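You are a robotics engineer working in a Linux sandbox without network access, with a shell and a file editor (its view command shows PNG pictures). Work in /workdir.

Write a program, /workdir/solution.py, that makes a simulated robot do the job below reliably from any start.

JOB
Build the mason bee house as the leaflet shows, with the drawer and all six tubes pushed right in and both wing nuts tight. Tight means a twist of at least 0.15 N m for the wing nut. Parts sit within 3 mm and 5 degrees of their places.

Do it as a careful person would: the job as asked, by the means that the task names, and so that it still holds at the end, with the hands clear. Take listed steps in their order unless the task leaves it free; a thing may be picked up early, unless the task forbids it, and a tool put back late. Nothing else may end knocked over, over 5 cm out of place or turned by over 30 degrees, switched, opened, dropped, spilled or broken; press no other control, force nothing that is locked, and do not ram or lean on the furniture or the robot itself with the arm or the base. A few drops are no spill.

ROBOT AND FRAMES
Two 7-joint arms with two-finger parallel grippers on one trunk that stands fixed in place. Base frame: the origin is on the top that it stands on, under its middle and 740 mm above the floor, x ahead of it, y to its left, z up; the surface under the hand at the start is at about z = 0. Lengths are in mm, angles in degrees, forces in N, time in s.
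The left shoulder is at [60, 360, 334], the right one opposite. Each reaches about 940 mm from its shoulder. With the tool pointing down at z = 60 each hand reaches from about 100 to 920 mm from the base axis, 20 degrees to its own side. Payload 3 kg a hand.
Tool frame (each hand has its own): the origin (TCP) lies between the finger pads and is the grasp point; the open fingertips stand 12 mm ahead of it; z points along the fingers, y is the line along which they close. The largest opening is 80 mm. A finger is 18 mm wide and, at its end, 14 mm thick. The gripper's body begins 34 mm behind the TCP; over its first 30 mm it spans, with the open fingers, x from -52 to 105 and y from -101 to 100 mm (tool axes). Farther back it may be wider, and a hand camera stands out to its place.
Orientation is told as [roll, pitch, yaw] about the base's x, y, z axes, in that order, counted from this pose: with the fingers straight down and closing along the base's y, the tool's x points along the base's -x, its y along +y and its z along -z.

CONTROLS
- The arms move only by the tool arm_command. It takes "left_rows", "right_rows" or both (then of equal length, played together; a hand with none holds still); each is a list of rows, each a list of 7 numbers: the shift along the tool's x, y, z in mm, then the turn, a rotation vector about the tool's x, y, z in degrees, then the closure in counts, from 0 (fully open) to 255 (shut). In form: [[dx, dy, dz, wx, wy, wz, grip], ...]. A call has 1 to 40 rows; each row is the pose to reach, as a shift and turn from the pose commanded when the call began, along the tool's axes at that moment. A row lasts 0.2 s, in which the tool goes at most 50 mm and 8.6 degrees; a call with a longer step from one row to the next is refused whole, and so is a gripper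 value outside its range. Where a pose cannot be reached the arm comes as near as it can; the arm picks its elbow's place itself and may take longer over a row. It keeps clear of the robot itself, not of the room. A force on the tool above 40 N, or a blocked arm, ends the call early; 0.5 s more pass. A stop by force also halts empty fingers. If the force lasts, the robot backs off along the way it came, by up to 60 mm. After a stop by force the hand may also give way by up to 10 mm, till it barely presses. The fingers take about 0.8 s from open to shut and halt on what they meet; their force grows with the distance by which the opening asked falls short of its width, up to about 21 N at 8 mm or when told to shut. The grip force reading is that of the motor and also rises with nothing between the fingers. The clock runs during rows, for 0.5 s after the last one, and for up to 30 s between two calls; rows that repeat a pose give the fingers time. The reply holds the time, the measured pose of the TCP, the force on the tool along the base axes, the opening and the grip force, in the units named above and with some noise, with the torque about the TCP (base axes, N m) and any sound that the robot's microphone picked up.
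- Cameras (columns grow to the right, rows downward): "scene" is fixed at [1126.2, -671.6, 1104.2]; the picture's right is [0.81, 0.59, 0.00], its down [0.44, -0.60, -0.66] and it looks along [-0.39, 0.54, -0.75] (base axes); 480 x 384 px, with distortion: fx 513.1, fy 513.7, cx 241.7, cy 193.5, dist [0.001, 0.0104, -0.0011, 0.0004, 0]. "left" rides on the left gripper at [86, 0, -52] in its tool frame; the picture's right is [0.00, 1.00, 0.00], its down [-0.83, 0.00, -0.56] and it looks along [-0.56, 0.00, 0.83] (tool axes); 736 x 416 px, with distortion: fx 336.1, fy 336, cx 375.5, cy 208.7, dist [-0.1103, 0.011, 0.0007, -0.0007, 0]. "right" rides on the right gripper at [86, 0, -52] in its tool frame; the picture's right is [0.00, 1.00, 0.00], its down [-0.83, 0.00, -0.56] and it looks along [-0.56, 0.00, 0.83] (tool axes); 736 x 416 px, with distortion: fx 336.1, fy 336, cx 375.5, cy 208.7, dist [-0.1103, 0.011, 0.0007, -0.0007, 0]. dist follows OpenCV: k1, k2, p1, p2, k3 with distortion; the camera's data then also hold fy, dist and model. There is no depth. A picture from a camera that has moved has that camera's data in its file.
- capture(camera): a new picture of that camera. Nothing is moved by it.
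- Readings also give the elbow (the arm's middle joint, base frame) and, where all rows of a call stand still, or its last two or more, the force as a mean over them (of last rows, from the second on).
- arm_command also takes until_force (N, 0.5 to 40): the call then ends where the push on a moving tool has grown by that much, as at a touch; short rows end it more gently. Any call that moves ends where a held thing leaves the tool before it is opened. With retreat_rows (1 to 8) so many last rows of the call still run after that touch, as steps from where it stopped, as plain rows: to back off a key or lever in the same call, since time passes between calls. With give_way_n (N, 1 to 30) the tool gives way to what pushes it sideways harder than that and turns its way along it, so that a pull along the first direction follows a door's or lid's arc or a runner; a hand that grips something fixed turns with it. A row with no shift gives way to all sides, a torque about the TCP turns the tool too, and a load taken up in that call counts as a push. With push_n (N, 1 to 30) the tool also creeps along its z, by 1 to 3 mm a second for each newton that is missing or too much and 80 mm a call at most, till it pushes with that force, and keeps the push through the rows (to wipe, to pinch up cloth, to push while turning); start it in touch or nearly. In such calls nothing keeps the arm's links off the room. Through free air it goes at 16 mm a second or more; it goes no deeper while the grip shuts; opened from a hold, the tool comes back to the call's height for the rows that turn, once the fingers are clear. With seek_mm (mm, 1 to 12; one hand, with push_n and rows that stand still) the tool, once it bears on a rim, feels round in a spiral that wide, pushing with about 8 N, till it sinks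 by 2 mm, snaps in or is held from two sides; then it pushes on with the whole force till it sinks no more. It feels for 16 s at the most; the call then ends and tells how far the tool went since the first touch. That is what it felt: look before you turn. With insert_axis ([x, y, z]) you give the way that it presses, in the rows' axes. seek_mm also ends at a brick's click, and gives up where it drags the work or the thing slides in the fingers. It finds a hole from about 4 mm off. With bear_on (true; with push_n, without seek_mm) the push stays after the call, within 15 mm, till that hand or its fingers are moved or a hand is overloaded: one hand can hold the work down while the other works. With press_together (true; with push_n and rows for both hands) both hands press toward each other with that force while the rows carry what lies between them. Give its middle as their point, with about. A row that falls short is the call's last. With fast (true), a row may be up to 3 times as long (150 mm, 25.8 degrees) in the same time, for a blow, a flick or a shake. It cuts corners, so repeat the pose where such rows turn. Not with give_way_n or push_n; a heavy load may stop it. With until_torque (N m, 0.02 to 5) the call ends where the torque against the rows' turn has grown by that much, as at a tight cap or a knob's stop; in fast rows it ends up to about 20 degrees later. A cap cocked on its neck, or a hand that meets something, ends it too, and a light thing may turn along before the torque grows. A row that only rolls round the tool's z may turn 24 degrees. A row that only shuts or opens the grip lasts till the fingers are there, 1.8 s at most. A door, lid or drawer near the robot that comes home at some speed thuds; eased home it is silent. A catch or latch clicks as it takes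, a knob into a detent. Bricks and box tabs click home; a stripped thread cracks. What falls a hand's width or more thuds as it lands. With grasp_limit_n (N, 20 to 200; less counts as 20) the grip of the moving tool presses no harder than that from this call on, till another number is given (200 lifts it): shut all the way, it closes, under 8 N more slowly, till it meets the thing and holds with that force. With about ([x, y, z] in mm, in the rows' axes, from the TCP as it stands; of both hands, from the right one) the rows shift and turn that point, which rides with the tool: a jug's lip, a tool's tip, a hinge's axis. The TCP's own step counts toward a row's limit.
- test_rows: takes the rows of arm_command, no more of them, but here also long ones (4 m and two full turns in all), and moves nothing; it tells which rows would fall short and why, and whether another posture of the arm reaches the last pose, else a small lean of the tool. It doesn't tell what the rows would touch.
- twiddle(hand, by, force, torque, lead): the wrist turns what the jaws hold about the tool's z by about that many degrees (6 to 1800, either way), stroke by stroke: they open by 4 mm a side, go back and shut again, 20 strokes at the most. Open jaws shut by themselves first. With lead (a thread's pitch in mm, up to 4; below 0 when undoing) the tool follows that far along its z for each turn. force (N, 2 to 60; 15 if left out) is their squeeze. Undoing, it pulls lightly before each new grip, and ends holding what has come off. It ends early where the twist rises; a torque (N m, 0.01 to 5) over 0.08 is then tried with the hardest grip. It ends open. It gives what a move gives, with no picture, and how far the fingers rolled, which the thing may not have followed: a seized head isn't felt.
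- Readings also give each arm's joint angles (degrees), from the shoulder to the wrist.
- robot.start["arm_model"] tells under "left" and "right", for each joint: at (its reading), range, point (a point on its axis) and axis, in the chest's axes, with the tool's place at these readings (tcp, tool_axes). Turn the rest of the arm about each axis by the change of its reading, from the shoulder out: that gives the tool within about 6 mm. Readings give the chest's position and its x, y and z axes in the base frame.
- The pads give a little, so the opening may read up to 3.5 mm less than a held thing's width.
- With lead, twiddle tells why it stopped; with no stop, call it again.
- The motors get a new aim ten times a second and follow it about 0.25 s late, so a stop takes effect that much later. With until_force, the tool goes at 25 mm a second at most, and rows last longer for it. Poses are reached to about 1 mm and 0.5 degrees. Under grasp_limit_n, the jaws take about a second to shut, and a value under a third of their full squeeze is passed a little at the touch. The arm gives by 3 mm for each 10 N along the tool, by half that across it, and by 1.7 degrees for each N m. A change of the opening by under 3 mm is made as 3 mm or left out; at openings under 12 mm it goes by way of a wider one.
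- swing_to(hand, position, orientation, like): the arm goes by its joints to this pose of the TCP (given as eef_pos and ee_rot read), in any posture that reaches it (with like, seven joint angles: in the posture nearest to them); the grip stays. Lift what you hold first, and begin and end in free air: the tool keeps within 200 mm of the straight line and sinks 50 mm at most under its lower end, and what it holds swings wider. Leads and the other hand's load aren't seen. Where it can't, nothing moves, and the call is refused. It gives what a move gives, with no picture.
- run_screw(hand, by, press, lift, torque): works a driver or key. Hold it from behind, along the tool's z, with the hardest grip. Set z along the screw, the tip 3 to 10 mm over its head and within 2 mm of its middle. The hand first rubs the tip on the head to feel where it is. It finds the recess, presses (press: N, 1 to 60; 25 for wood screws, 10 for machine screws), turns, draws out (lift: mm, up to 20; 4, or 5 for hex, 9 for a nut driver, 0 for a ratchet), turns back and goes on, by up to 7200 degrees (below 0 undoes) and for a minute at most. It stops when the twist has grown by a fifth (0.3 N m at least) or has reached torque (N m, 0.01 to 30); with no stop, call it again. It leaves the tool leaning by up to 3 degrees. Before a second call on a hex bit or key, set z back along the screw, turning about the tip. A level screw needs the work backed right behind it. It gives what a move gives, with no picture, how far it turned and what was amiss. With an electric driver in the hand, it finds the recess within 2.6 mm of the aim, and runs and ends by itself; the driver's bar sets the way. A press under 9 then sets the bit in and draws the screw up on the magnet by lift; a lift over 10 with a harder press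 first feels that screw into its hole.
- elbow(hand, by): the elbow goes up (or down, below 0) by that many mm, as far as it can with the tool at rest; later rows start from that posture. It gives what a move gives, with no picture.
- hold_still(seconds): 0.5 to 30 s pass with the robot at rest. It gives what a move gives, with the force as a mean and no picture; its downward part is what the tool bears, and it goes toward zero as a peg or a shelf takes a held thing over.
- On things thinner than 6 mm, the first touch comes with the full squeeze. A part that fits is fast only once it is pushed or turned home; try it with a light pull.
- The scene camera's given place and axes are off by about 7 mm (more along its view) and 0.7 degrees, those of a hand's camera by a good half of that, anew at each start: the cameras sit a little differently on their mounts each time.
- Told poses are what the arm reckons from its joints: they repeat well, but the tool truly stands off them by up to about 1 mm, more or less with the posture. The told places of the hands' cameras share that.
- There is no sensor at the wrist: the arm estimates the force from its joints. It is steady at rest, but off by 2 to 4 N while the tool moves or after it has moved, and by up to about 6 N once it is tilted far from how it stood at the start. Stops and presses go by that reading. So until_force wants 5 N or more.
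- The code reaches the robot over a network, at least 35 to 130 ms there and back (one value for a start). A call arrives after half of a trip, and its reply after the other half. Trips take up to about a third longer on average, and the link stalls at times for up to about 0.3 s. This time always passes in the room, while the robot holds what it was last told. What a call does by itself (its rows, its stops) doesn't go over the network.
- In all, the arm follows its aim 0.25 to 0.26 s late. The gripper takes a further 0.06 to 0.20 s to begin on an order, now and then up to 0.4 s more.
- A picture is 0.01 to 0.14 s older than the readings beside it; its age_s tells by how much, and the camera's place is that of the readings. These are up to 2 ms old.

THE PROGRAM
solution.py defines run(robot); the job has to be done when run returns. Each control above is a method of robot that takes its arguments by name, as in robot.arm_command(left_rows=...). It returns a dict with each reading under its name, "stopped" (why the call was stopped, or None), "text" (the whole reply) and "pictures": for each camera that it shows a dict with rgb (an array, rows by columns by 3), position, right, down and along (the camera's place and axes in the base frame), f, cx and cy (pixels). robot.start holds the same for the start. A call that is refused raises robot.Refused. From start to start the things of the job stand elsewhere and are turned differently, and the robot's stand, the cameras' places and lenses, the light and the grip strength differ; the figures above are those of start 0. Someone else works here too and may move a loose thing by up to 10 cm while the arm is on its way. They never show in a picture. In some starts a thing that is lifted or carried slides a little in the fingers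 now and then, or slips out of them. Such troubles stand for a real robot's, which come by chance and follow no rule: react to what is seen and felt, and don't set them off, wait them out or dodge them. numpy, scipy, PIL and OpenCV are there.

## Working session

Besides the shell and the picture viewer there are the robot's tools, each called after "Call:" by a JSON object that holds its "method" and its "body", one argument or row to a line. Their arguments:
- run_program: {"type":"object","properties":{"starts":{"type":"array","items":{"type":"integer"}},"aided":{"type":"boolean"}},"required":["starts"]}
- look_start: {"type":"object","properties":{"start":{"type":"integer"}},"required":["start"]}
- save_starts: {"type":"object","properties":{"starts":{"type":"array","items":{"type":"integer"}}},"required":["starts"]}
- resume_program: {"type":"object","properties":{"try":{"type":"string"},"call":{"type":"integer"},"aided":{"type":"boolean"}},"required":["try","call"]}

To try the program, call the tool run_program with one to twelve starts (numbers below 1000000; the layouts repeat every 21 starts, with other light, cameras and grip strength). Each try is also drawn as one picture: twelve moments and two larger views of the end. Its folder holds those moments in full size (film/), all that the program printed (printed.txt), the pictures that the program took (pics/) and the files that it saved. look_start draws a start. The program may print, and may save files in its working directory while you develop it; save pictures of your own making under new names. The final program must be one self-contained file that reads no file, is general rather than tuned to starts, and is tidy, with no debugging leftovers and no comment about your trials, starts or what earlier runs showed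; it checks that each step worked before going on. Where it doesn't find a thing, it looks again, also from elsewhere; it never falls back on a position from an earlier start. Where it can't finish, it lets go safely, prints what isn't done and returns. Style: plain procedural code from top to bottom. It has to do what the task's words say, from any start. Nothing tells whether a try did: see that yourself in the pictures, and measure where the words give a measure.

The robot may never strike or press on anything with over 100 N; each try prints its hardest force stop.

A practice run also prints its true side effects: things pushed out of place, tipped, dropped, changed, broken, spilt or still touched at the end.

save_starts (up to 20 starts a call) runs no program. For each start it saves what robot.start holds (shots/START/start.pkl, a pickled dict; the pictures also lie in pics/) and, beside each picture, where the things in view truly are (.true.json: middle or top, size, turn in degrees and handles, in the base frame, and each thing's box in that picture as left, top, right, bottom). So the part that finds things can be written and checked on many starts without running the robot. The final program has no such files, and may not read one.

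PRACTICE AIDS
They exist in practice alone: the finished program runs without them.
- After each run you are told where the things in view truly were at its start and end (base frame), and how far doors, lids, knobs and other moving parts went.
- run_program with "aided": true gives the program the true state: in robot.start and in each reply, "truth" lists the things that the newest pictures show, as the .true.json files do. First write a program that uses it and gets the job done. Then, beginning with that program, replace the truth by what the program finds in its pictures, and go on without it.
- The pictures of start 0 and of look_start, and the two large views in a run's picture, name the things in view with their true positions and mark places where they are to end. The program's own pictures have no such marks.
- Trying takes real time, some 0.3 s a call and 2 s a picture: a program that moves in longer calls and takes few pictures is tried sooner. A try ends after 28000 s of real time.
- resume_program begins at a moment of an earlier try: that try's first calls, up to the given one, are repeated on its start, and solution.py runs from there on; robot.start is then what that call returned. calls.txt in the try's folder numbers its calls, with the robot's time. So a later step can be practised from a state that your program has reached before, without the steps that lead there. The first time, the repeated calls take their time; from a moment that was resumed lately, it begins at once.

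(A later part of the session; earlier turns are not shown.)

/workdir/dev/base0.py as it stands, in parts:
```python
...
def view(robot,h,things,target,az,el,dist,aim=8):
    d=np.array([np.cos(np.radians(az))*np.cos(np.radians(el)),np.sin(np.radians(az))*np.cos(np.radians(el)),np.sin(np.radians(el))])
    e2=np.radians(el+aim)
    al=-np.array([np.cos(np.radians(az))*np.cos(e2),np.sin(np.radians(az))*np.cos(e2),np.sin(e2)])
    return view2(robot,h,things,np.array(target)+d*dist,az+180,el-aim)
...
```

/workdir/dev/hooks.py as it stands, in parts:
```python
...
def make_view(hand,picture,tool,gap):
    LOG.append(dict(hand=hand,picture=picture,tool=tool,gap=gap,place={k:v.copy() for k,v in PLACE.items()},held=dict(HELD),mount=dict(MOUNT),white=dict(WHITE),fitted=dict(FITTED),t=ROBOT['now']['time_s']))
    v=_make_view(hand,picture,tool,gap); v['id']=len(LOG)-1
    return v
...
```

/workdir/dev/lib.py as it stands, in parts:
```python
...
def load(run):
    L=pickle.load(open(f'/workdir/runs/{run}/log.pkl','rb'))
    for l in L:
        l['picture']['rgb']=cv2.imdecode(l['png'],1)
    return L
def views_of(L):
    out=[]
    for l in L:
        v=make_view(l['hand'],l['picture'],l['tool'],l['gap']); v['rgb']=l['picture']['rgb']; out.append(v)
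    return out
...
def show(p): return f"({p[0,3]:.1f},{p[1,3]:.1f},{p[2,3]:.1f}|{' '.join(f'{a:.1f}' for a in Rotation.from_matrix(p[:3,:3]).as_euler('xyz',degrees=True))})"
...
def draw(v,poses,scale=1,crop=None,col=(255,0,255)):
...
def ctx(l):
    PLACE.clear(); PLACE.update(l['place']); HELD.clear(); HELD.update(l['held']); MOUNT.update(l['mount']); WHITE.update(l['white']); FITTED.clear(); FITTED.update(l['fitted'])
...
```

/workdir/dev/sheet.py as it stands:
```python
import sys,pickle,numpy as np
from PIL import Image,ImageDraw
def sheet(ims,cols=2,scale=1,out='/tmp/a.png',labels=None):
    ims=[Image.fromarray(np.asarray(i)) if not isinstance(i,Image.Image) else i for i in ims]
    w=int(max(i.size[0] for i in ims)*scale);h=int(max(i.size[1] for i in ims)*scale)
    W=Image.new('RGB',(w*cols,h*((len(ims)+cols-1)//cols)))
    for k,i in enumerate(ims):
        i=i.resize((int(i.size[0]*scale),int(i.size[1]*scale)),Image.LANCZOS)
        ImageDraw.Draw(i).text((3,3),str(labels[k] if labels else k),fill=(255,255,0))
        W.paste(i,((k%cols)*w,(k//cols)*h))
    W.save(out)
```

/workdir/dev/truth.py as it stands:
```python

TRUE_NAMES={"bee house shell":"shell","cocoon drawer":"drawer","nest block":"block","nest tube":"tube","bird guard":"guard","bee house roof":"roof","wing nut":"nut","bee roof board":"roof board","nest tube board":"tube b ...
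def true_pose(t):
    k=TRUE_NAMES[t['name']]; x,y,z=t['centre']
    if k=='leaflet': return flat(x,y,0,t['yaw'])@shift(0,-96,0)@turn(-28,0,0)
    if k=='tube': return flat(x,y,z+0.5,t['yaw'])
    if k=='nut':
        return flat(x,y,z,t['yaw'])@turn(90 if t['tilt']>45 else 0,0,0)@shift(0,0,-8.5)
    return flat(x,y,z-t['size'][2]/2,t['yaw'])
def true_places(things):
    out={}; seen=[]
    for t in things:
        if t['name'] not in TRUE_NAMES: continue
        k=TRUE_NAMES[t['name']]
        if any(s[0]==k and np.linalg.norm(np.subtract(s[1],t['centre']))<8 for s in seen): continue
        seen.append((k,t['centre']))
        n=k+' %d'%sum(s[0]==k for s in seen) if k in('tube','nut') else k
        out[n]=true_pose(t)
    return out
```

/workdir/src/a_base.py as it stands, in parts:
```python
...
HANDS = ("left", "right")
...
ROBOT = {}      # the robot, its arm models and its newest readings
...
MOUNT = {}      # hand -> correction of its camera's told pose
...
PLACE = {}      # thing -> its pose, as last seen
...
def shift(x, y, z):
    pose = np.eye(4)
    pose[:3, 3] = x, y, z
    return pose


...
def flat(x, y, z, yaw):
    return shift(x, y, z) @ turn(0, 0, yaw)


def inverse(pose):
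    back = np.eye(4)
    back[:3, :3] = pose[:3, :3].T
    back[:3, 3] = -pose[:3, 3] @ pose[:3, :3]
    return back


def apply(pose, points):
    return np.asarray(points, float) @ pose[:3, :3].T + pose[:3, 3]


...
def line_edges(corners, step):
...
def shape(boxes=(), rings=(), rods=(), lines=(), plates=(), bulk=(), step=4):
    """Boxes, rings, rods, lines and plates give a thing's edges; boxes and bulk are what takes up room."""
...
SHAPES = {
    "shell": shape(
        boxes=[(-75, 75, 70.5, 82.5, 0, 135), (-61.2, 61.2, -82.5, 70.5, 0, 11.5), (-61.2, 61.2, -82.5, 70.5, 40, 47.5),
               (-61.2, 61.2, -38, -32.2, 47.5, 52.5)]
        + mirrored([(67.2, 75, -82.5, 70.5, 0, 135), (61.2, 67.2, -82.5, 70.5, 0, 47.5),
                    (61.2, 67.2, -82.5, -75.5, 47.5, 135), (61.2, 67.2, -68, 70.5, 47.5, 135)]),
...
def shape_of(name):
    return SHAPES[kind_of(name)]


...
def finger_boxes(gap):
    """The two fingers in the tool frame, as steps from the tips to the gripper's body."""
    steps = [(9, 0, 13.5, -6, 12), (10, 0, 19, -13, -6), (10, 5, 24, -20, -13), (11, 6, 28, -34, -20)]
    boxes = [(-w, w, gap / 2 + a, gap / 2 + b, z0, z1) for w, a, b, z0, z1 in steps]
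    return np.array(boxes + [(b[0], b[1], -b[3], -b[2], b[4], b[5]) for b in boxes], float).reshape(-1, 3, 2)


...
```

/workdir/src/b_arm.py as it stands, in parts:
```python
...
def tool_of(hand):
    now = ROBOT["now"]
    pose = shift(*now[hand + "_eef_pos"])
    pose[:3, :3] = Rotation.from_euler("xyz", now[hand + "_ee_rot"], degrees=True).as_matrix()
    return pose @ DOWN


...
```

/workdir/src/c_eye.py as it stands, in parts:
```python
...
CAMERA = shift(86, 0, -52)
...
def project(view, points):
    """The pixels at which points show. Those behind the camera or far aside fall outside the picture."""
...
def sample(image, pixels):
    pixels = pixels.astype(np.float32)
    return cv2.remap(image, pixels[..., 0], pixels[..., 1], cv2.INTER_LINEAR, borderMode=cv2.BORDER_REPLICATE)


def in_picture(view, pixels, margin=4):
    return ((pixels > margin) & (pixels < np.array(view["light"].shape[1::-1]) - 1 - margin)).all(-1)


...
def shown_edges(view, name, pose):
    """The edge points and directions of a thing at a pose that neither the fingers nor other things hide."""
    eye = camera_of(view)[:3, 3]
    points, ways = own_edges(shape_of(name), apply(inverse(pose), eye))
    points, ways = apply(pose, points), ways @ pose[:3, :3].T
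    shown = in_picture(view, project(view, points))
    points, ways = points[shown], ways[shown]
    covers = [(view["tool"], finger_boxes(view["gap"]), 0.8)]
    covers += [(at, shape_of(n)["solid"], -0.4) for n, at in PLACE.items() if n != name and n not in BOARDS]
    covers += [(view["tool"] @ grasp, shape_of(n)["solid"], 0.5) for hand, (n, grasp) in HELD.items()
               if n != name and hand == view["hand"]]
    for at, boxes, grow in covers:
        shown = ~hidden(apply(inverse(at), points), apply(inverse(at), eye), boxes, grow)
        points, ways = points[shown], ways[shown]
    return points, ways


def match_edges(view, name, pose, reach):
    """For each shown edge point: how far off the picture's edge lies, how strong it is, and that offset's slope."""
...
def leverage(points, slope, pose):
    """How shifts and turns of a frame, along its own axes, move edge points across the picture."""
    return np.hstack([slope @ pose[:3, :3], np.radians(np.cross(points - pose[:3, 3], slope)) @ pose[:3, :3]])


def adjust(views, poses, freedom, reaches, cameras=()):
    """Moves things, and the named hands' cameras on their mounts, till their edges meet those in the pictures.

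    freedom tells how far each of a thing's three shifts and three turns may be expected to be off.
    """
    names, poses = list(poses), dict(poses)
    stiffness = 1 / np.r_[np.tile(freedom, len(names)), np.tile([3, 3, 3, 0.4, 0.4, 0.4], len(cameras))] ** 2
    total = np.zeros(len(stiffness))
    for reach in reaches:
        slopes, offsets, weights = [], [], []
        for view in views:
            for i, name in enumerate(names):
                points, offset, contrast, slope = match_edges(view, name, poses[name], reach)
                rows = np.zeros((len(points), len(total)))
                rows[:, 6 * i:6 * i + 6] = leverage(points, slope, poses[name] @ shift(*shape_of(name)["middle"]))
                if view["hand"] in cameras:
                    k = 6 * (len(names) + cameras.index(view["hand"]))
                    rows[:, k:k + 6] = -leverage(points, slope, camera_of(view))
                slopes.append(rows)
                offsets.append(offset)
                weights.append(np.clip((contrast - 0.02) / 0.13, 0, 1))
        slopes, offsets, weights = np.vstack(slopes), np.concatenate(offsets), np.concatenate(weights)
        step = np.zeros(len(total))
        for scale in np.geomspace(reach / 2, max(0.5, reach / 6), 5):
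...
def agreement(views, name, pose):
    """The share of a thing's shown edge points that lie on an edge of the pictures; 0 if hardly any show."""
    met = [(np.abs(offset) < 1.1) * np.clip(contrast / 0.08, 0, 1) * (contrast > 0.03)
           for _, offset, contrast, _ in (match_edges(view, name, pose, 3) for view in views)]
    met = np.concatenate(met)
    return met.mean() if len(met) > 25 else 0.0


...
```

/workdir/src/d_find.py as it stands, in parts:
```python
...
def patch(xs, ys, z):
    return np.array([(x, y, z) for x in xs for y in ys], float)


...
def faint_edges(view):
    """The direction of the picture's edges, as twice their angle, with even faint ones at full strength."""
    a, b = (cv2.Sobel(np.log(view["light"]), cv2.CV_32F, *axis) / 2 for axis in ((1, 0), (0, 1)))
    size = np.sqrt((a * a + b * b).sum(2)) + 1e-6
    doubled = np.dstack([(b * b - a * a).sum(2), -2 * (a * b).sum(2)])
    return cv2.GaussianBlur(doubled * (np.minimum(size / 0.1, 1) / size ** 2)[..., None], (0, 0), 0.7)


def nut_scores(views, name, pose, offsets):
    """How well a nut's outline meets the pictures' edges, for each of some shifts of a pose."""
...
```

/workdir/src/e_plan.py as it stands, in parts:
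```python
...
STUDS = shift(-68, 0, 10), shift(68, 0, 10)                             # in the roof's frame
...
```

Call:
{"method": "resume_program", "body": {
  "try": "017_start4",
  "call": 73
}}

```text
start 4: the program crashed; ended at 570 s after 268 calls; force stops 0; side effects: none; picture: runs/030_start4/film.png
truly, at the start (base frame, mm): bee house shell middle [522.0, 69.0, 78.0], turned 96.0 degrees; cocoon drawer middle [649.0, 275.0, 21.0], turned 90.0 degrees; nest block middle [397.0, -260.0, 50.0], turned -66.0 degrees; nest tube middle [633.0, -255.0, 22.0], turned 90.0 degrees; nest tube middle [633.0, -223.0, 22.0], turned 90.0 degrees; nest tube middle [633.0, -191.0, 22.0], turned 90.0 degrees; nest tube middle [633.0, -159.0, 22.0], turned 90.0 degrees; nest tube middle [633.0, -127.0, 22.0], turned 90.0 degrees; nest tube middle [633.0, -95.0, 22.0], turned 90.0 degrees; bird guard middle [595.0, 410.0, 52.0], turned -180.0 degrees; bee house roof middle [484.0, 285.0, 22.0], turned 90.0 degrees; wing nut middle [500.0, -105.0, 16.0], turned 90.0 degrees; wing nut middle [443.0, -112.0, 15.0], turned -124.0 degrees; bee roof board middle [545.0, 310.0, 13.0], turned 90.0 degrees; nest tube board middle [545.0, -175.0, 11.0], turned 90.0 degrees; bee house leaflet middle [206.0, -6.0, 133.0], turned 88.0 degrees
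truly, at the end (base frame, mm): bee house shell middle [523.0, 69.0, 78.0], turned 97.0 degrees; cocoon drawer middle [649.0, 275.0, 21.0], turned 90.0 degrees; nest block middle [397.0, -260.0, 50.0], turned -66.0 degrees; nest tube middle [633.0, -255.0, 22.0], turned 90.0 degrees; nest tube middle [633.0, -223.0, 22.0], turned 90.0 degrees; nest tube middle [633.0, -191.0, 22.0], turned 90.0 degrees; nest tube middle [633.0, -159.0, 22.0], turned 90.0 degrees; nest tube middle [633.0, -127.0, 22.0], turned 90.0 degrees; nest tube middle [633.0, -95.0, 22.0], turned 90.0 degrees; bird guard middle [595.0, 410.0, 52.0], turned -180.0 degrees; bee house roof middle [530.0, 70.0, 150.0], turned 97.0 degrees; wing nut middle [537.0, 2.0, 161.0], turned -59.0 degrees; wing nut middle [428.0, -98.0, 16.0], turned -52.0 degrees; bee roof board middle [545.0, 310.0, 13.0], turned 90.0 degrees
truly, parts that move: Boskoop tray of the fruit rack slides from 0 (shut) to 240 (open) mm: 0 at the start, 0 to 0 on the way, 0 at the end; Cox tray of the fruit rack slides from 0 (shut) to 240 (open) mm: 0 at the start, 0 to 0 on the way, 0 at the end
v13-14 nut 1 r25 (535.5,0.5,149.0|0.1 -0.0 121.0) 0.45 0.69
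find_again(nut 1) -> True c167
  v15 nut 1 LOST(0.0,0.0,0.0|0.0 0.0 0.0) 0.28
take(right,nut 1) -> False c172
  v16-17 nut 1 r25 (538.6,2.5,148.5|-0.1 -0.0 120.9) 0.39 0.64
find_again(nut 1) -> True c180
  v18 nut 1 LOST(0.0,0.0,0.0|0.0 0.0 0.0) 0.24
take(right,nut 1) -> False c185
  v19-20 nut 1 r25 (535.5,0.3,148.6|0.1 -0.0 120.3) 0.44 0.63
find_again(nut 1) -> True c193
  v21 nut 1 LOST(0.0,0.0,0.0|0.0 0.0 0.0) 0.29
take(right,nut 1) -> False c198
  v22-23 nut 1 r25 (535.4,0.5,149.0|0.1 -0.0 120.5) 0.42 0.63
find_again(nut 1) -> True c206
  v24 nut 1 LOST(0.0,0.0,0.0|0.0 0.0 0.0) 0.30
take(right,nut 1) -> False c211
nut 1 False
MARK nut 1 call=211 t=365.8
  v25-26 nut 2 r25 (447.7,-119.4,15.5|90.9 23.1 -126.1) 0.59 0.64
find_again(nut 2) -> True c221
  v27 nut 2 (-0.0,-0.0,0.1|-0.1 0.5 0.0) 0.74
take(right,nut 2) -> False c235
move(nut 2,right) -> False c235
  v28-29 nut 2 r25 NONE [ 441. -114.    8.]
  v33-34 nut 2 r14 NONE [423. -92.   8.]
  v35-36 nut 2 r14 NONE [ 433. -114.    8.]
  v49-50 nut 2 r14 NONE [428. -98.   8.]
  v51-52 nut 2 r14 NONE [750. 525.   0.]
  v53-54 nut 2 r14 NONE [612. 440.   0.]
find_again(nut 2) -> False c341
Traceback (most recent call last):
  File "solution.py", line 1818, in run
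    print(n,screw_on(n,st)); mark(n)
            ~~~~~~~~^^^^^^
  File "solution.py", line 1715, in screw_on
    if not clear_for(name):
           ~~~~~~~~~^^^^^^
  File "solution.py", line 1567, in clear_for
    return arrange(name, lambda spare: once_in({"roof": HOMES["roof"]}, plan_standing, name, spare))
  File "solution.py", line 1465, in arrange
    if need(6):
       ~~~~^^^
  File "solution.py", line 1567, in <lambda>
    return arrange(name, lambda spare: once_in({"roof": HOMES["roof"]}, plan_standing, name, spare))
                                       ~~~~~~~^^^^^^^^^^^^^^^^^^^^^^^^^^^^^^^^^^^^^^^^^^^^^^^^^^^^^
  File "solution.py", line 1119, in once_in
    result = test(*arguments)
  File "solution.py", line 1219, in plan_standing
    options = wing_grasps(name) + (hub_grasps(name) if lean_of(PLACE[name]) < 45 else [])
              ~~~~~~~~~~~^^^^^^
  File "solution.py", line 1044, in wing_grasps
    pose = PLACE[name]
           ~~~~~^^^^^^
KeyError: 'nut 2'
```

```bash
cd /workdir; head -32 runs/030_start4/printed.txt | cut -c1-260; cat /tmp/p1.txt
cat > dev/zoom.py <<'E'
# zoom.py RUN x y z i j k ...  : crops round a point in the views
exec(open('/workdir/dev/lib.py').read())
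L=load(sys.argv[1]); p=np.array(list(map(float,sys.argv[2:5]))); ims=[]; ids=list(map(int,sys.argv[5:]))
for i in ids:
    ctx(L[i]); v=views_of([L[i]])[0]; px=project(v,p); ims.append(draw(v,{},scale=2.5,crop=(px[0]-70,px[1]-55,140,110)))
sheet(ims,4,labels=ids)
E
python3 dev/zoom.py 030_start4 536 1 155 3 4 5 6 7 8 9 15; cp /tmp/a.png /tmp/b.png; python3 dev/zoom.py 030_start4 436 -106 14 25 26 27 28 29 33 34 49
```

```text
resumed roof /workdir/runs/017_start4/states.pkl
(0.2,-7.0,136.7|-0.0 0.4 0.2)
  v0-1 nut 1 r25 (501.5,-104.9,5.9|-0.0 -0.0 90.5) 0.51 0.61
find_again(nut 1) -> True c83
  v2 nut 1 LOST(0.0,0.0,0.0|0.0 0.0 0.0) 0.18
take(right,nut 1) -> False c87
  v3-4 nut 1 r25 (499.4,-105.4,9.4|-0.0 0.1 90.8) 0.57 0.73
find_again(nut 1) -> True c98
  v5 nut 1 (-0.1,0.5,-0.0|-0.0 0.0 -0.6) 0.85
  v6 held nut 1 (0.1,0.8,-0.1|-0.0 0.0 1.7) 0.60
  v6 roof (-1.3,0.9,0.3|-0.3 -0.6 -0.2) 0.75
  STOP c120 left [447.8, 132.5, 161.5] F[0.2, 1.5, 1.1] stopped in row 8 (left hand): the force on the tool changed by as much
steady(left) -> True c121
steady (446.8,132.9,162.0|-179.7 -55.1 -67.2) [448.0, 133.2, 161.2] [-0.1, 55.8, 112.9] F [0.3, 1.0, 14.7] T [-0.18, 0.05, -0.04] gap 0.0 []
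  v7 held nut 1 (0.1,0.4,0.1|-0.0 -0.0 -1.6) 0.78
  v7 roof (-0.0,0.8,0.1|-0.4 0.1 -0.2) 0.72
  STOP c136 right [535.8, 1.1, 167.9] F[-0.6, -1.0, 0.5] stopped in row 9 (right hand): the force on the tool changed by as muc
   roll 180  z166.9 F[-1.7, 5.4, 4.7] T-0.03 gap 12.6 oF[0.5, 0.9, 14.4] 
set_on(right) -> True c138
  v8-9 nut 1 r4 NONE [534.   1. 154.]
seen_on(right,nut 1) -> False c144
turn_down(right,nut 1) -> False c144
  v10-11 nut 1 r25 (535.7,0.4,149.0|0.1 -0.0 120.7) 0.45 0.65
find_again(nut 1) -> True c154
  v12 nut 1 LOST(0.0,0.0,0.0|0.0 0.0 0.0) 0.24
take(right,nut 1) -> False c159
  v13-14 nut 1 r25 (535.5,0.5,149.0|0.1 -0.0 121.0) 0.45 0.69
find_again(nut 1) -> True c167
  v15 nut 1 LOST(0.0,0.0,0.0|0.0 0.0 0.0) 0.28
take(right,nut 1) -> False c172
  v16-17 nut 1 r25 (538.6,2.5,148.5|-0.1 -0.0 120.9) 0.39 0.64
find_again(nut 1) -> True c180
0 (527,12,-100) | shell draw (552,10,-105) l 7 2s | shell rest (552,10,-15) l 7 4s
1 (542,73,-100) | shell rest (616,60,-105) l 7 9s
2 (483,-67,94) | shell rest (484,-74,-0) r 30 6s
3 (476,63,79) | shell rest (480,60,15) l 7 4s
4 (522,69,96) | shell rest (518,60,15) l 7 2s
5 (468,43,-105) | shell draw (530,60,-105) l 7 3s | shell rest (530,60,-15) l 7 4s
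6 (499,-98,98) | shell rest (492,-90,165) r 7 4s
7 (469,-31,84) | shell rest (470,-24,-0) r 16 3s
8 (504,-30,-73) | shell rest (496,-40,-15) r 7 4s
9 (479,-21,77) | shell rest (484,-24,-0) r 30 5s
10 (478,-36,93) | shell rest (484,-24,15) r 7 22s
11 (526,54,-24) | drawer <lam (639,274,-90) l 7 1s | shell draw (548,60,-75) l 7 2s | shell rest (548,60,-15) l 7 3s
12 (475,60,90) | shell rest (462,76,-0) l 16 9s
13 (519,51,84) | shell rest (514,60,15) l 30 3s
14 (492,62,-154) | shell draw (484,60,105) l 7 2s | shell rest (484,60,-165) l 7 2s
15 (467,-57,7) | shell draw (462,-58,90) r 16 2s | shell rest (462,-58,-0) r 16 5s
16 (514,-22,84) | shell rest (480,-24,15) r 7 33s
17 (520,59,-158) | shell draw (518,60,-105) l 7 1s | shell rest (518,60,-15) l 7 4s
18 (417,-22,43)
19 (477,-46,14) | shell draw (484,-40,75) r 7 1s | shell rest (484,-40,15) r 7 3s
20 (523,-35,94) | shell rest (514,-40,15) r 7 4s
```

View /tmp/b.png

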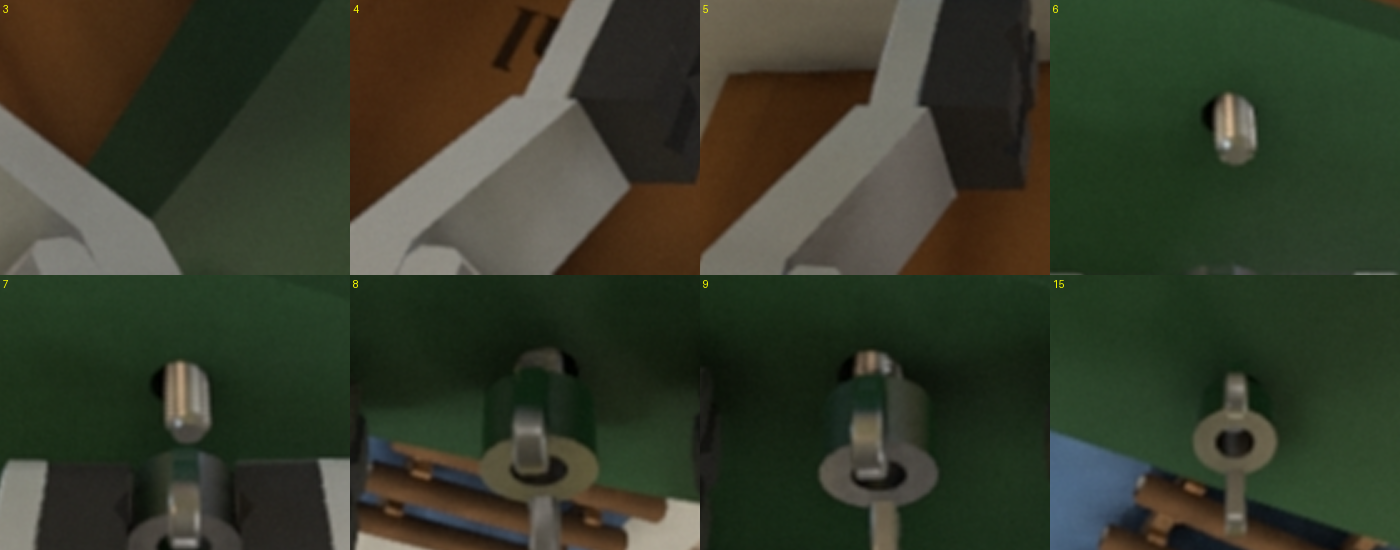

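View /tmp/a.png

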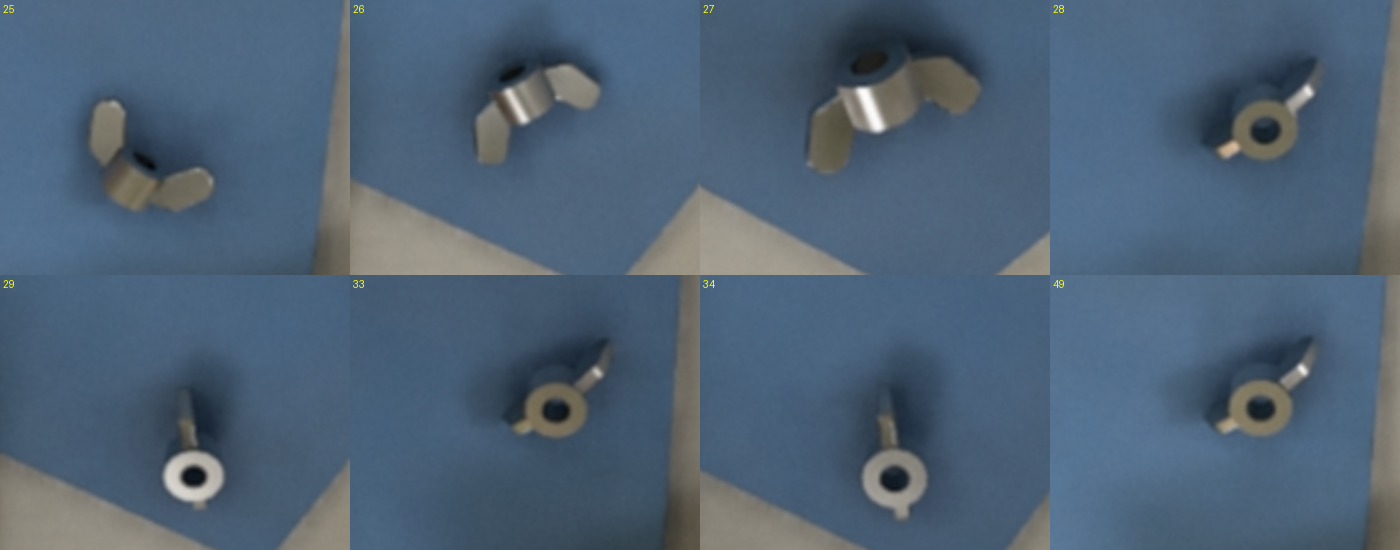

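```bash
cd /workdir && sed -n '222,238p' runs/030_start4/calls.txt | cut -c1-260; ls runs/030_start4/film | head -20; cat > /tmp/v.py <<'E'
exec(open('/workdir/dev/lib.py').read())
L=load('030_start4'); ctx(L[27]); V=views_of(L[27:28]); print(show(PLACE['nut 2']),show(L[27]['tool']),L[27]['gap'])
for a in (8,):
    ctx(L[a]); V=views_of(L[a:a+2]); foot=apply(PLACE['roof'],STUDS[0][:3,3]); print(foot,show(PLACE['nut 1']),[show(v['tool']) for v in V])
    for v in V: v['faint']=faint_edges(v)
    st=np.arange(-4,4.1,.5); off=patch(st,st,0)
    for h in np.arange(2,9,1.):
        b=max((nut_scores(V,'nut 1',flat(*foot+(0,0,h),y),off).max(),y) for y in range(0,180,5)); sc=nut_scores(V,'nut 1',flat(*foot+(0,0,h),b[1]),off); p=flat(*foot+(0,0,h)+off[sc.argmax()],b[1])
        q=adjust(V,{'nut 1':p},(2,2,1,.3,.3,8),(3,2,2))['nut 1']
        print(h,np.round(b,2),show(p),show(q),'%.2f %.2f'%(nut_scores(V,'nut 1',q,np.zeros((1,3)))[0],agreement(V,'nut 1',q)))
    ims=[draw(v,{'nut 1':q},scale=4,crop=(320,280,110,130)) for v in V]
ctx(L[27]); v=views_of(L[27:28])[0]; ims.append(draw(v,{'nut 2':PLACE['nut 2']},scale=3,crop=(290,130,170,170)))
sheet(ims,3)
E
python3 /tmp/v.py
```

```text
222 383.4 s arm_command
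223 384.6 s arm_command
224 385.7 s hold_still
225 385.7 s capture
226 387.1 s arm_command
227 388.1 s hold_still
228 388.9 s arm_command
229 389.9 s hold_still
230 390.9 s arm_command
231 391.9 s hold_still
232 394.3 s arm_command
233 395.9 s arm_command
234 397.0 s arm_command
235 398.1 s arm_command
236 399.3 s arm_command
237 401.3 s arm_command
238 405.1 s swing_to
00_0s.png
01_24s.png
02_66s.png
03_89s.png
04_116s.png
05_149s.png
06_189s.png
07_241s.png
08_305s.png
09_387s.png
10_481s.png
11_570s.png
(447.7,-119.4,15.5|90.9 23.1 -126.1) (441.3,-114.8,76.8|179.8 -0.2 -51.3) 41.6
[534.28849263   1.25671128 148.39314554] (536.8,3.6,153.6|0.3 0.1 -63.0) ['(536.0,0.9,164.8|-179.4 0.4 116.4)', '(536.4,1.3,164.2|179.7 -0.4 -63.5)']
2.0 [  0.23 125.  ] (533.3,5.3,150.4|0.0 0.0 125.0) (533.0,5.8,150.6|0.0 -0.0 123.2) 0.28 0.37
3.0 [  0.25 120.  ] (533.8,5.3,151.4|0.0 0.0 120.0) (534.0,4.8,151.6|-0.1 -0.1 120.9) 0.28 0.45
4.0 [  0.29 120.  ] (538.3,-0.2,152.4|0.0 0.0 120.0) (538.0,0.2,152.5|0.0 0.0 120.7) 0.30 0.53
5.0 [  0.31 125.  ] (537.3,1.3,153.4|0.0 0.0 125.0) (537.2,1.4,153.5|-0.0 0.0 124.8) 0.32 0.48
6.0 [  0.31 125.  ] (536.3,2.3,154.4|0.0 0.0 125.0) (536.3,2.3,154.1|-0.1 0.0 123.8) 0.33 0.39
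7.0 [  0.23 125.  ] (536.8,-0.2,155.4|0.0 0.0 125.0) (536.4,-0.0,155.1|0.0 -0.1 126.0) 0.21 0.43
8.0 [  0.23 125.  ] (537.8,-1.7,156.4|0.0 0.0 125.0) (537.6,-1.9,156.5|0.0 0.1 124.5) 0.24 0.41
```

View /tmp/a.png

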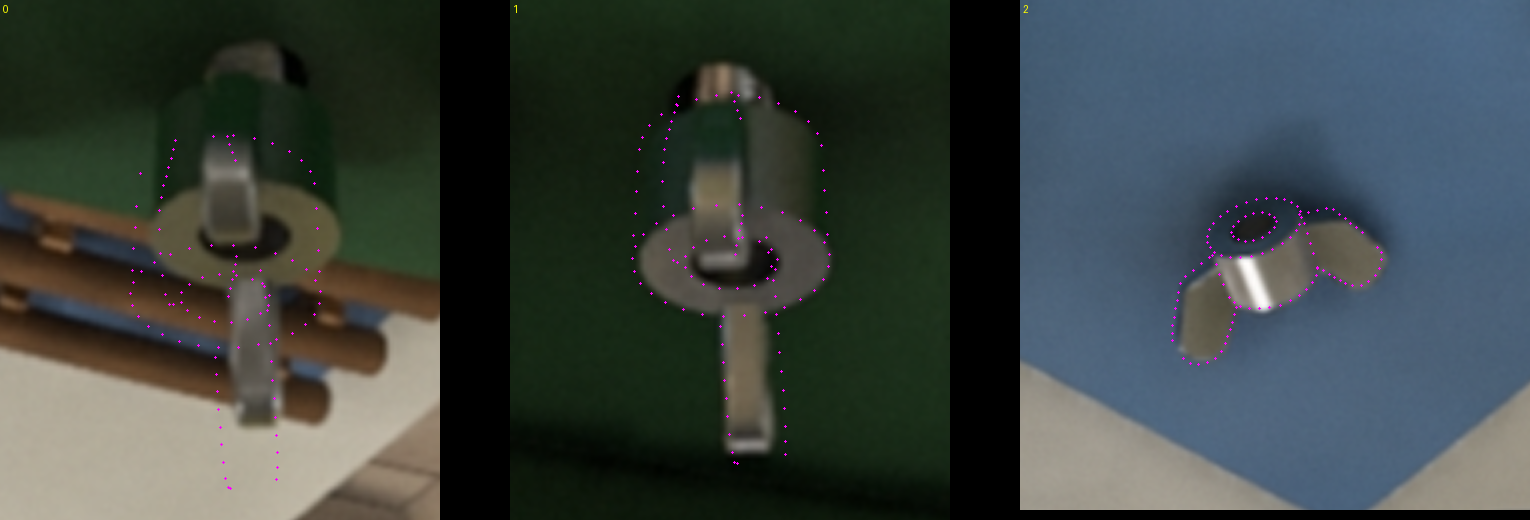

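```bash
cd /workdir && cat > /tmp/v.py <<'E'
exec(open('/workdir/dev/lib.py').read())
SHAPES['f']=shape(boxes=[(-9,9,40,53.5,-6,12),(-9,9,-53.5,-40,-6,12)],step=1.5)
ims=[]
for s in (2,16):
    L=load(f'029_start{s}'); ctx(L[-1]); PLACE.clear()
    v=views_of(L[3:4])[0]; t=v['tool']; v['tool']=shift(0,0,9999); print(v['gap'])
    for c in ((160,280,120,125),(480,280,120,125)):
        ims.append(draw(v,{'f':t} if s==16 else {},scale=6,crop=c))
sheet(ims,2)
E
python3 /tmp/v.py
```

```text
80.0
80.0
```

View /tmp/a.png

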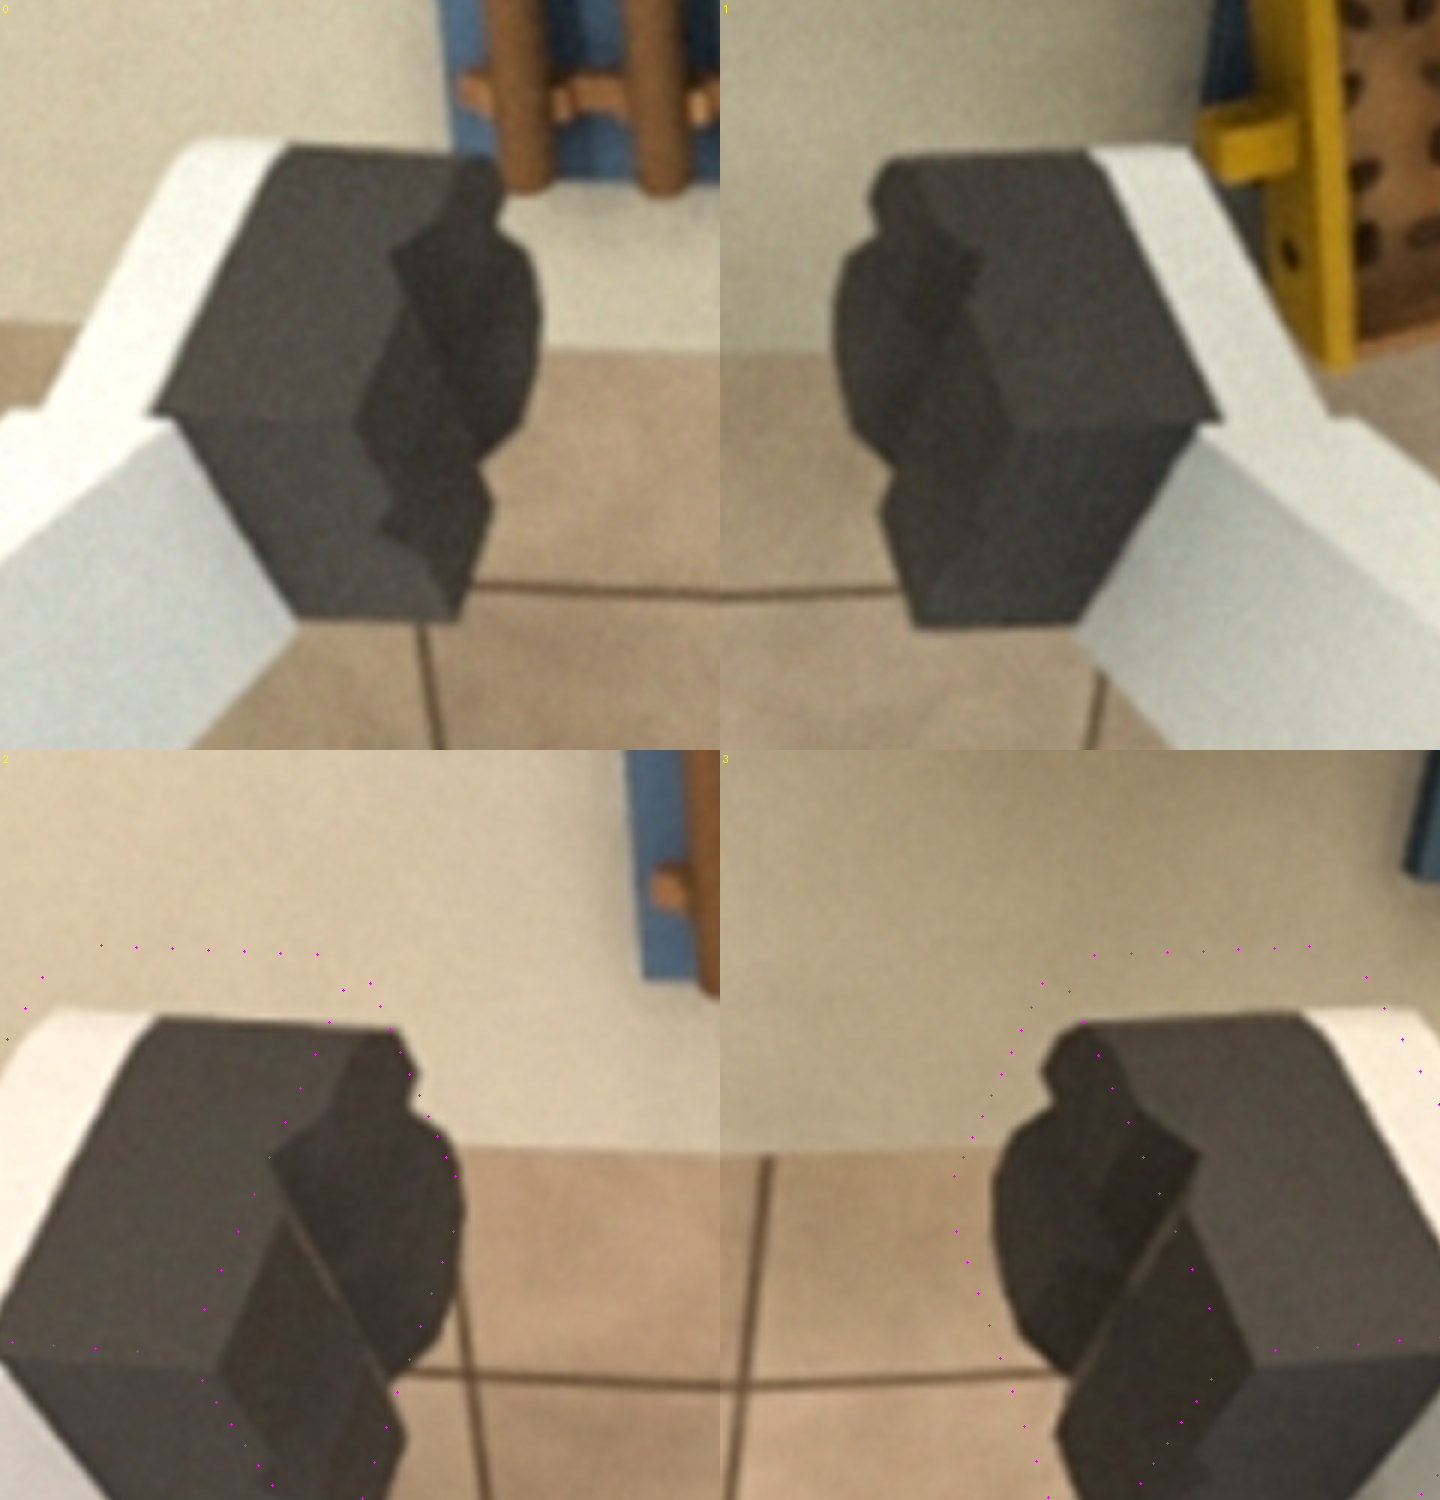

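```bash
cd /workdir && python3 - <<'E'
def sub(p,a,b,n=1):
    s=open(p).read(); assert a in s,(p,a); open(p,'w').write(s.replace(a,b,n))
sub('src/c_eye.py','''    covers = [(view["tool"], finger_boxes(view["gap"]), 0.8)]
''','''    covers = [(view["tool"], finger_boxes(view["gap"]), 0.8)] if name != "pads" else []
''')
sub('src/c_eye.py','''            for i, name in enumerate(names):
                points, offset, contrast, slope = match_edges(view, name, poses[name], reach)
                rows = np.zeros((len(points), len(total)))
                rows[:, 6 * i:6 * i + 6] = leverage(points, slope, poses[name] @ shift(*shape_of(name)["middle"]))
''','''            for i, (name, pose) in enumerate([*poses.items()] + [("pads", view["tool"])] * pads):
                points, offset, contrast, slope = match_edges(view, name, pose, reach)
                rows = np.zeros((len(points), len(total)))
                if name in poses:
                    rows[:, 6 * i:6 * i + 6] = leverage(points, slope, pose @ shift(*shape_of(name)["middle"]))
''')
sub('src/c_eye.py','def adjust(views, poses, freedom, reaches, cameras=()):','def adjust(views, poses, freedom, reaches, cameras=(), pads=False):')
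sub('src/c_eye.py','''may be expected to be off.
''','''may be expected to be off.
    With pads, the borders of the fully open fingers' pads count too, which sets the cameras right at close range.
''')
E
cat > dev/o_pads.py <<'E'
exec(open('/workdir/dev/lib.py').read())
runs=[f'029_start{s}' for s in (2,7,11,14,16,29)]+[f'007_start{s}' for s in (1,9,12,18)]+['009_start10','017_start4']
D=[]
for r in runs:
    L=load(r)
    if 'mount' not in L[-1]: continue
    for h in HANDS:
        l=[l for l in L if l['hand']==h and l['gap']>79.5][0]; v=views_of([l])[0]; t=v['tool']; v['gap']=300
        D.append((r,h,v,L[-1]['mount'][h]))
print(len(D))
lines={'side':lambda s,a:[(9,s*a,-5),(9,s*a,8.5)],'rear':lambda s,a:[(7,s*a,-6.5),(-7,s*a,-6.5)],'tip':lambda s,a:[(9,s*42,a),(9,s*48,a)],'far':lambda s,a:[(a,s*42,-6.5),(a,s*47,-6.5)]}
init={'side':48.7,'rear':48,'tip':10.2,'far':-9}
for r,h,v,M in D:
    MOUNT[h]=M; out=f"{r} {h[0]} f{v['focus'][0]:.0f} {show(inverse(v['tool'])@v['told'])[:18]}"
    for k,f in lines.items():
        for s in (1,-1):
            best=[]
            for a in np.arange(init[k]-2.5,init[k]+2.51,0.1):
                P=lambda a: project(v,apply(v['tool'],line_edges(f(s,a),0.7)[0]))
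                if not in_picture(v,P(a),2).all(): continue
                I=lambda a: np.log(sample(v['light'],P(a)[None])[0,:,1]).mean()
                sg=-1 if k=='far' else 1
                best.append((sg*(I(a+.25)-I(a-.25)),a))
            out+=f" {k[0]}{max(best)[1]:.1f}" if len(best)>40 else ' -'
    print(out)
E
python3 dev/o_pads.py
```

```text
24
029_start2 l f336 (86.8,0.3,-52.0|-3 s50.4 s48.3 r45.8 r46.6 t11.9 t12.0 - -
029_start2 r f336 (86.7,0.1,-51.2|-3 s49.8 s48.4 r47.2 r45.8 t10.2 t10.1 f-6.5 f-6.5
029_start7 l f336 (86.3,0.5,-52.5|-3 s51.1 s48.1 r49.1 r46.1 t9.5 t9.6 f-6.5 f-6.7
029_start7 r f336 (85.3,0.8,-51.7|-3 s49.4 s47.5 r48.9 r47.0 t8.1 t8.0 f-8.8 f-9.0
029_start11 l f336 (86.8,0.1,-52.0|-3 s49.6 s49.2 r47.6 r47.0 t9.6 t9.8 f-6.5 f-6.5
029_start11 r f336 (86.5,0.5,-51.6|-3 s50.5 s48.4 r48.3 r46.2 t10.0 t9.7 - -
029_start14 l f336 (86.5,0.1,-52.0|-3 s48.8 s47.8 r46.5 r45.5 t9.6 t9.6 f-9.7 f-9.5
029_start14 r f336 (86.1,0.4,-51.8|-3 s49.4 s48.2 r45.6 r45.5 t11.0 t11.2 f-7.9 f-11.5
029_start16 l f336 (86.4,0.7,-52.1|-3 s50.8 s48.3 r47.8 r45.5 t10.6 t10.6 f-9.4 f-8.5
029_start16 r f336 (86.0,0.9,-51.5|-3 s50.2 s47.8 r49.6 - t8.6 t8.5 - -
029_start29 l f336 (86.0,0.4,-52.3|-3 s50.3 s48.8 r48.8 r47.0 t9.0 t9.3 f-7.3 f-7.2
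029_start29 r f336 (85.7,0.2,-51.8|-3 s49.5 s48.4 r48.2 r47.1 t8.8 t8.7 f-7.7 f-7.8
007_start1 l f336 (86.2,-0.2,-52.3|- s46.5 s46.2 r45.5 r50.5 t12.7 t12.6 f-11.2 f-7.0
007_start1 r f336 (85.9,-0.7,-51.4|- s46.2 s47.6 r50.5 r50.5 t11.3 t11.4 f-7.1 f-10.6
007_start9 l f336 (85.9,-0.1,-52.4|- s46.4 s48.0 r45.5 r45.9 t10.0 t10.4 f-7.0 f-7.4
007_start9 r f336 (86.6,-0.3,-51.1|- s51.2 s50.6 r45.8 r46.2 t9.9 t10.1 f-9.2 f-7.4
007_start12 l f336 (86.6,-0.2,-52.2|- s48.5 s46.9 r46.0 r45.9 t11.5 t12.3 f-7.5 f-10.8
007_start12 r f336 (86.1,-0.9,-51.6|- s48.9 s47.3 r48.4 r46.7 t8.0 t7.9 f-8.4 f-8.7
007_start18 l f336 (86.7,0.1,-52.3|-3 s49.5 s47.8 r48.6 r48.4 t11.6 t7.7 f-11.5 f-11.5
007_start18 r f336 (86.4,0.9,-51.5|-3 s51.2 s50.5 r48.7 r48.4 t10.5 t10.1 f-6.5 f-6.8
009_start10 l f336 (86.4,0.2,-52.1|-3 s50.6 s48.3 r47.1 - t10.9 t10.9 - -
009_start10 r f336 (86.2,0.4,-51.5|-3 s49.9 s47.7 r48.2 r46.2 t9.2 t8.8 f-6.5 f-7.2
017_start4 l f336 (86.8,-0.2,-52.1|- s49.8 s49.3 r48.6 r48.3 t8.6 t8.6 f-8.0 f-8.4
017_start4 r f336 (86.4,-1.1,-51.7|- s49.1 s49.2 r47.9 r48.3 t8.6 t8.2 f-8.1 f-8.3
```

```bash
cd /workdir && cat > /tmp/v.py <<'E'
exec(open('/workdir/dev/lib.py').read())
for r in ('030_start4','029_start16'):
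    L=load(r)
    for i,l in enumerate(L[:13]):
        v=views_of([l])[0]; print(r,i,l['hand'][0],l['picture']['rgb'].shape,l['picture']['f'],l['picture']['cx'],l['picture']['cy'],l['picture'].get('age_s'),show(inverse(CAMERA)@inverse(v['tool'])@v['told']))
for s in (0,4,16):
    st=pickle.load(open(f'/workdir/shots/{s}/start.pkl','rb')); ROBOT['now']=st
    for h in HANDS:
        v=make_view(h,st['pictures'][h],tool_of(h),80); print(s,h,show(inverse(CAMERA)@inverse(v['tool'])@v['told']),st['pictures'][h]['f'],st['pictures'][h]['position'])
E
python3 /tmp/v.py; cat runs/029_start16/pics/004_right.json
```

```text
030_start4 0 r (416, 736, 3) 336.1 375.5 208.7 0.075 (-0.8,-0.4,0.2|0.1 0.1 0.0)
030_start4 1 r (416, 736, 3) 336.1 375.5 208.7 0.089 (0.4,-1.2,-0.3|0.0 0.0 -0.0)
030_start4 2 r (416, 736, 3) 336.1 375.5 208.7 0.073 (-0.1,-1.5,-0.4|0.0 -0.0 -0.1)
030_start4 3 r (416, 736, 3) 336.1 375.5 208.7 0.087 (-1.0,-0.6,0.2|0.0 0.1 -0.0)
030_start4 4 r (416, 736, 3) 336.1 375.5 208.7 0.093 (0.2,-1.3,-0.2|-0.0 0.0 -0.0)
030_start4 5 r (416, 736, 3) 336.1 375.5 208.7 0.074 (0.0,-1.3,-0.3|0.0 0.0 0.0)
030_start4 6 r (416, 736, 3) 336.1 375.5 208.7 0.099 (0.3,-1.4,-0.5|0.0 0.0 0.0)
030_start4 7 r (416, 736, 3) 336.1 375.5 208.7 0.067 (0.2,-1.1,-0.1|-0.0 0.0 -0.0)
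030_start4 8 r (416, 736, 3) 336.1 375.5 208.7 0.082 (-0.4,0.1,0.8|0.1 0.1 -0.0)
030_start4 9 r (416, 736, 3) 336.1 375.5 208.7 0.093 (0.3,-1.1,-0.4|0.0 -0.0 -0.1)
030_start4 10 l (416, 736, 3) 336.1 375.5 208.7 0.093 (-0.2,0.1,-0.3|0.0 0.0 0.1)
030_start4 11 l (416, 736, 3) 336.1 375.5 208.7 0.095 (0.4,-0.1,-0.5|0.1 -0.0 -0.0)
030_start4 12 r (416, 736, 3) 336.1 375.5 208.7 0.075 (-0.3,0.1,1.0|0.0 0.1 0.0)
029_start16 0 l (416, 736, 3) 336.1 375.5 208.7 0.092 (0.7,-0.3,-0.3|-0.0 -0.0 0.1)
029_start16 1 l (416, 736, 3) 336.1 375.5 208.7 0.096 (-0.2,-0.5,-0.5|0.1 0.0 0.1)
029_start16 2 l (416, 736, 3) 336.1 375.5 208.7 0.111 (0.1,-0.2,-0.6|0.0 -0.0 0.0)
029_start16 3 r (416, 736, 3) 336.1 375.5 208.7 0.105 (0.9,-0.3,0.4|-0.0 0.0 0.1)
029_start16 4 r (416, 736, 3) 336.1 375.5 208.7 0.107 (-0.1,0.4,0.5|0.0 -0.0 0.1)
029_start16 5 r (416, 736, 3) 336.1 375.5 208.7 0.101 (-0.2,-1.3,0.1|0.0 0.0 0.1)
029_start16 6 r (416, 736, 3) 336.1 375.5 208.7 0.109 (1.0,-0.7,-0.0|0.1 -0.1 0.0)
029_start16 7 r (416, 736, 3) 336.1 375.5 208.7 0.109 (-0.6,0.2,0.9|0.0 -0.0 0.1)
029_start16 8 r (416, 736, 3) 336.1 375.5 208.7 0.105 (-0.4,0.0,0.6|0.0 -0.1 0.1)
029_start16 9 r (416, 736, 3) 336.1 375.5 208.7 0.104 (0.5,-0.2,0.9|-0.0 -0.1 0.0)
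0 left (0.2,-0.0,-0.3|0.1 0.1 -0.1) 336.1 [501.7 156.3 342.3]
0 right (0.3,0.2,0.5|0.1 0.1 -0.2) 336.1 [ 391.  -294.9  365.5]
4 left (-0.1,-0.1,-0.2|0.1 0.0 -0.0) 336.1 [407.  205.9 371.2]
4 right (-0.9,-0.3,0.3|0.0 0.0 0.1) 336.1 [ 494.3 -236.9  418.4]
16 left (0.2,-0.3,-0.3|-0.0 -0.1 0.1) 336.1 [436.5 130.7 376.1]
16 right (1.1,-0.6,0.1|0.0 -0.0 0.0) 336.1 [ 472.6 -352.2  376.5]cat: runs/029_start16/pics/004_right.json: No such file or directory
```

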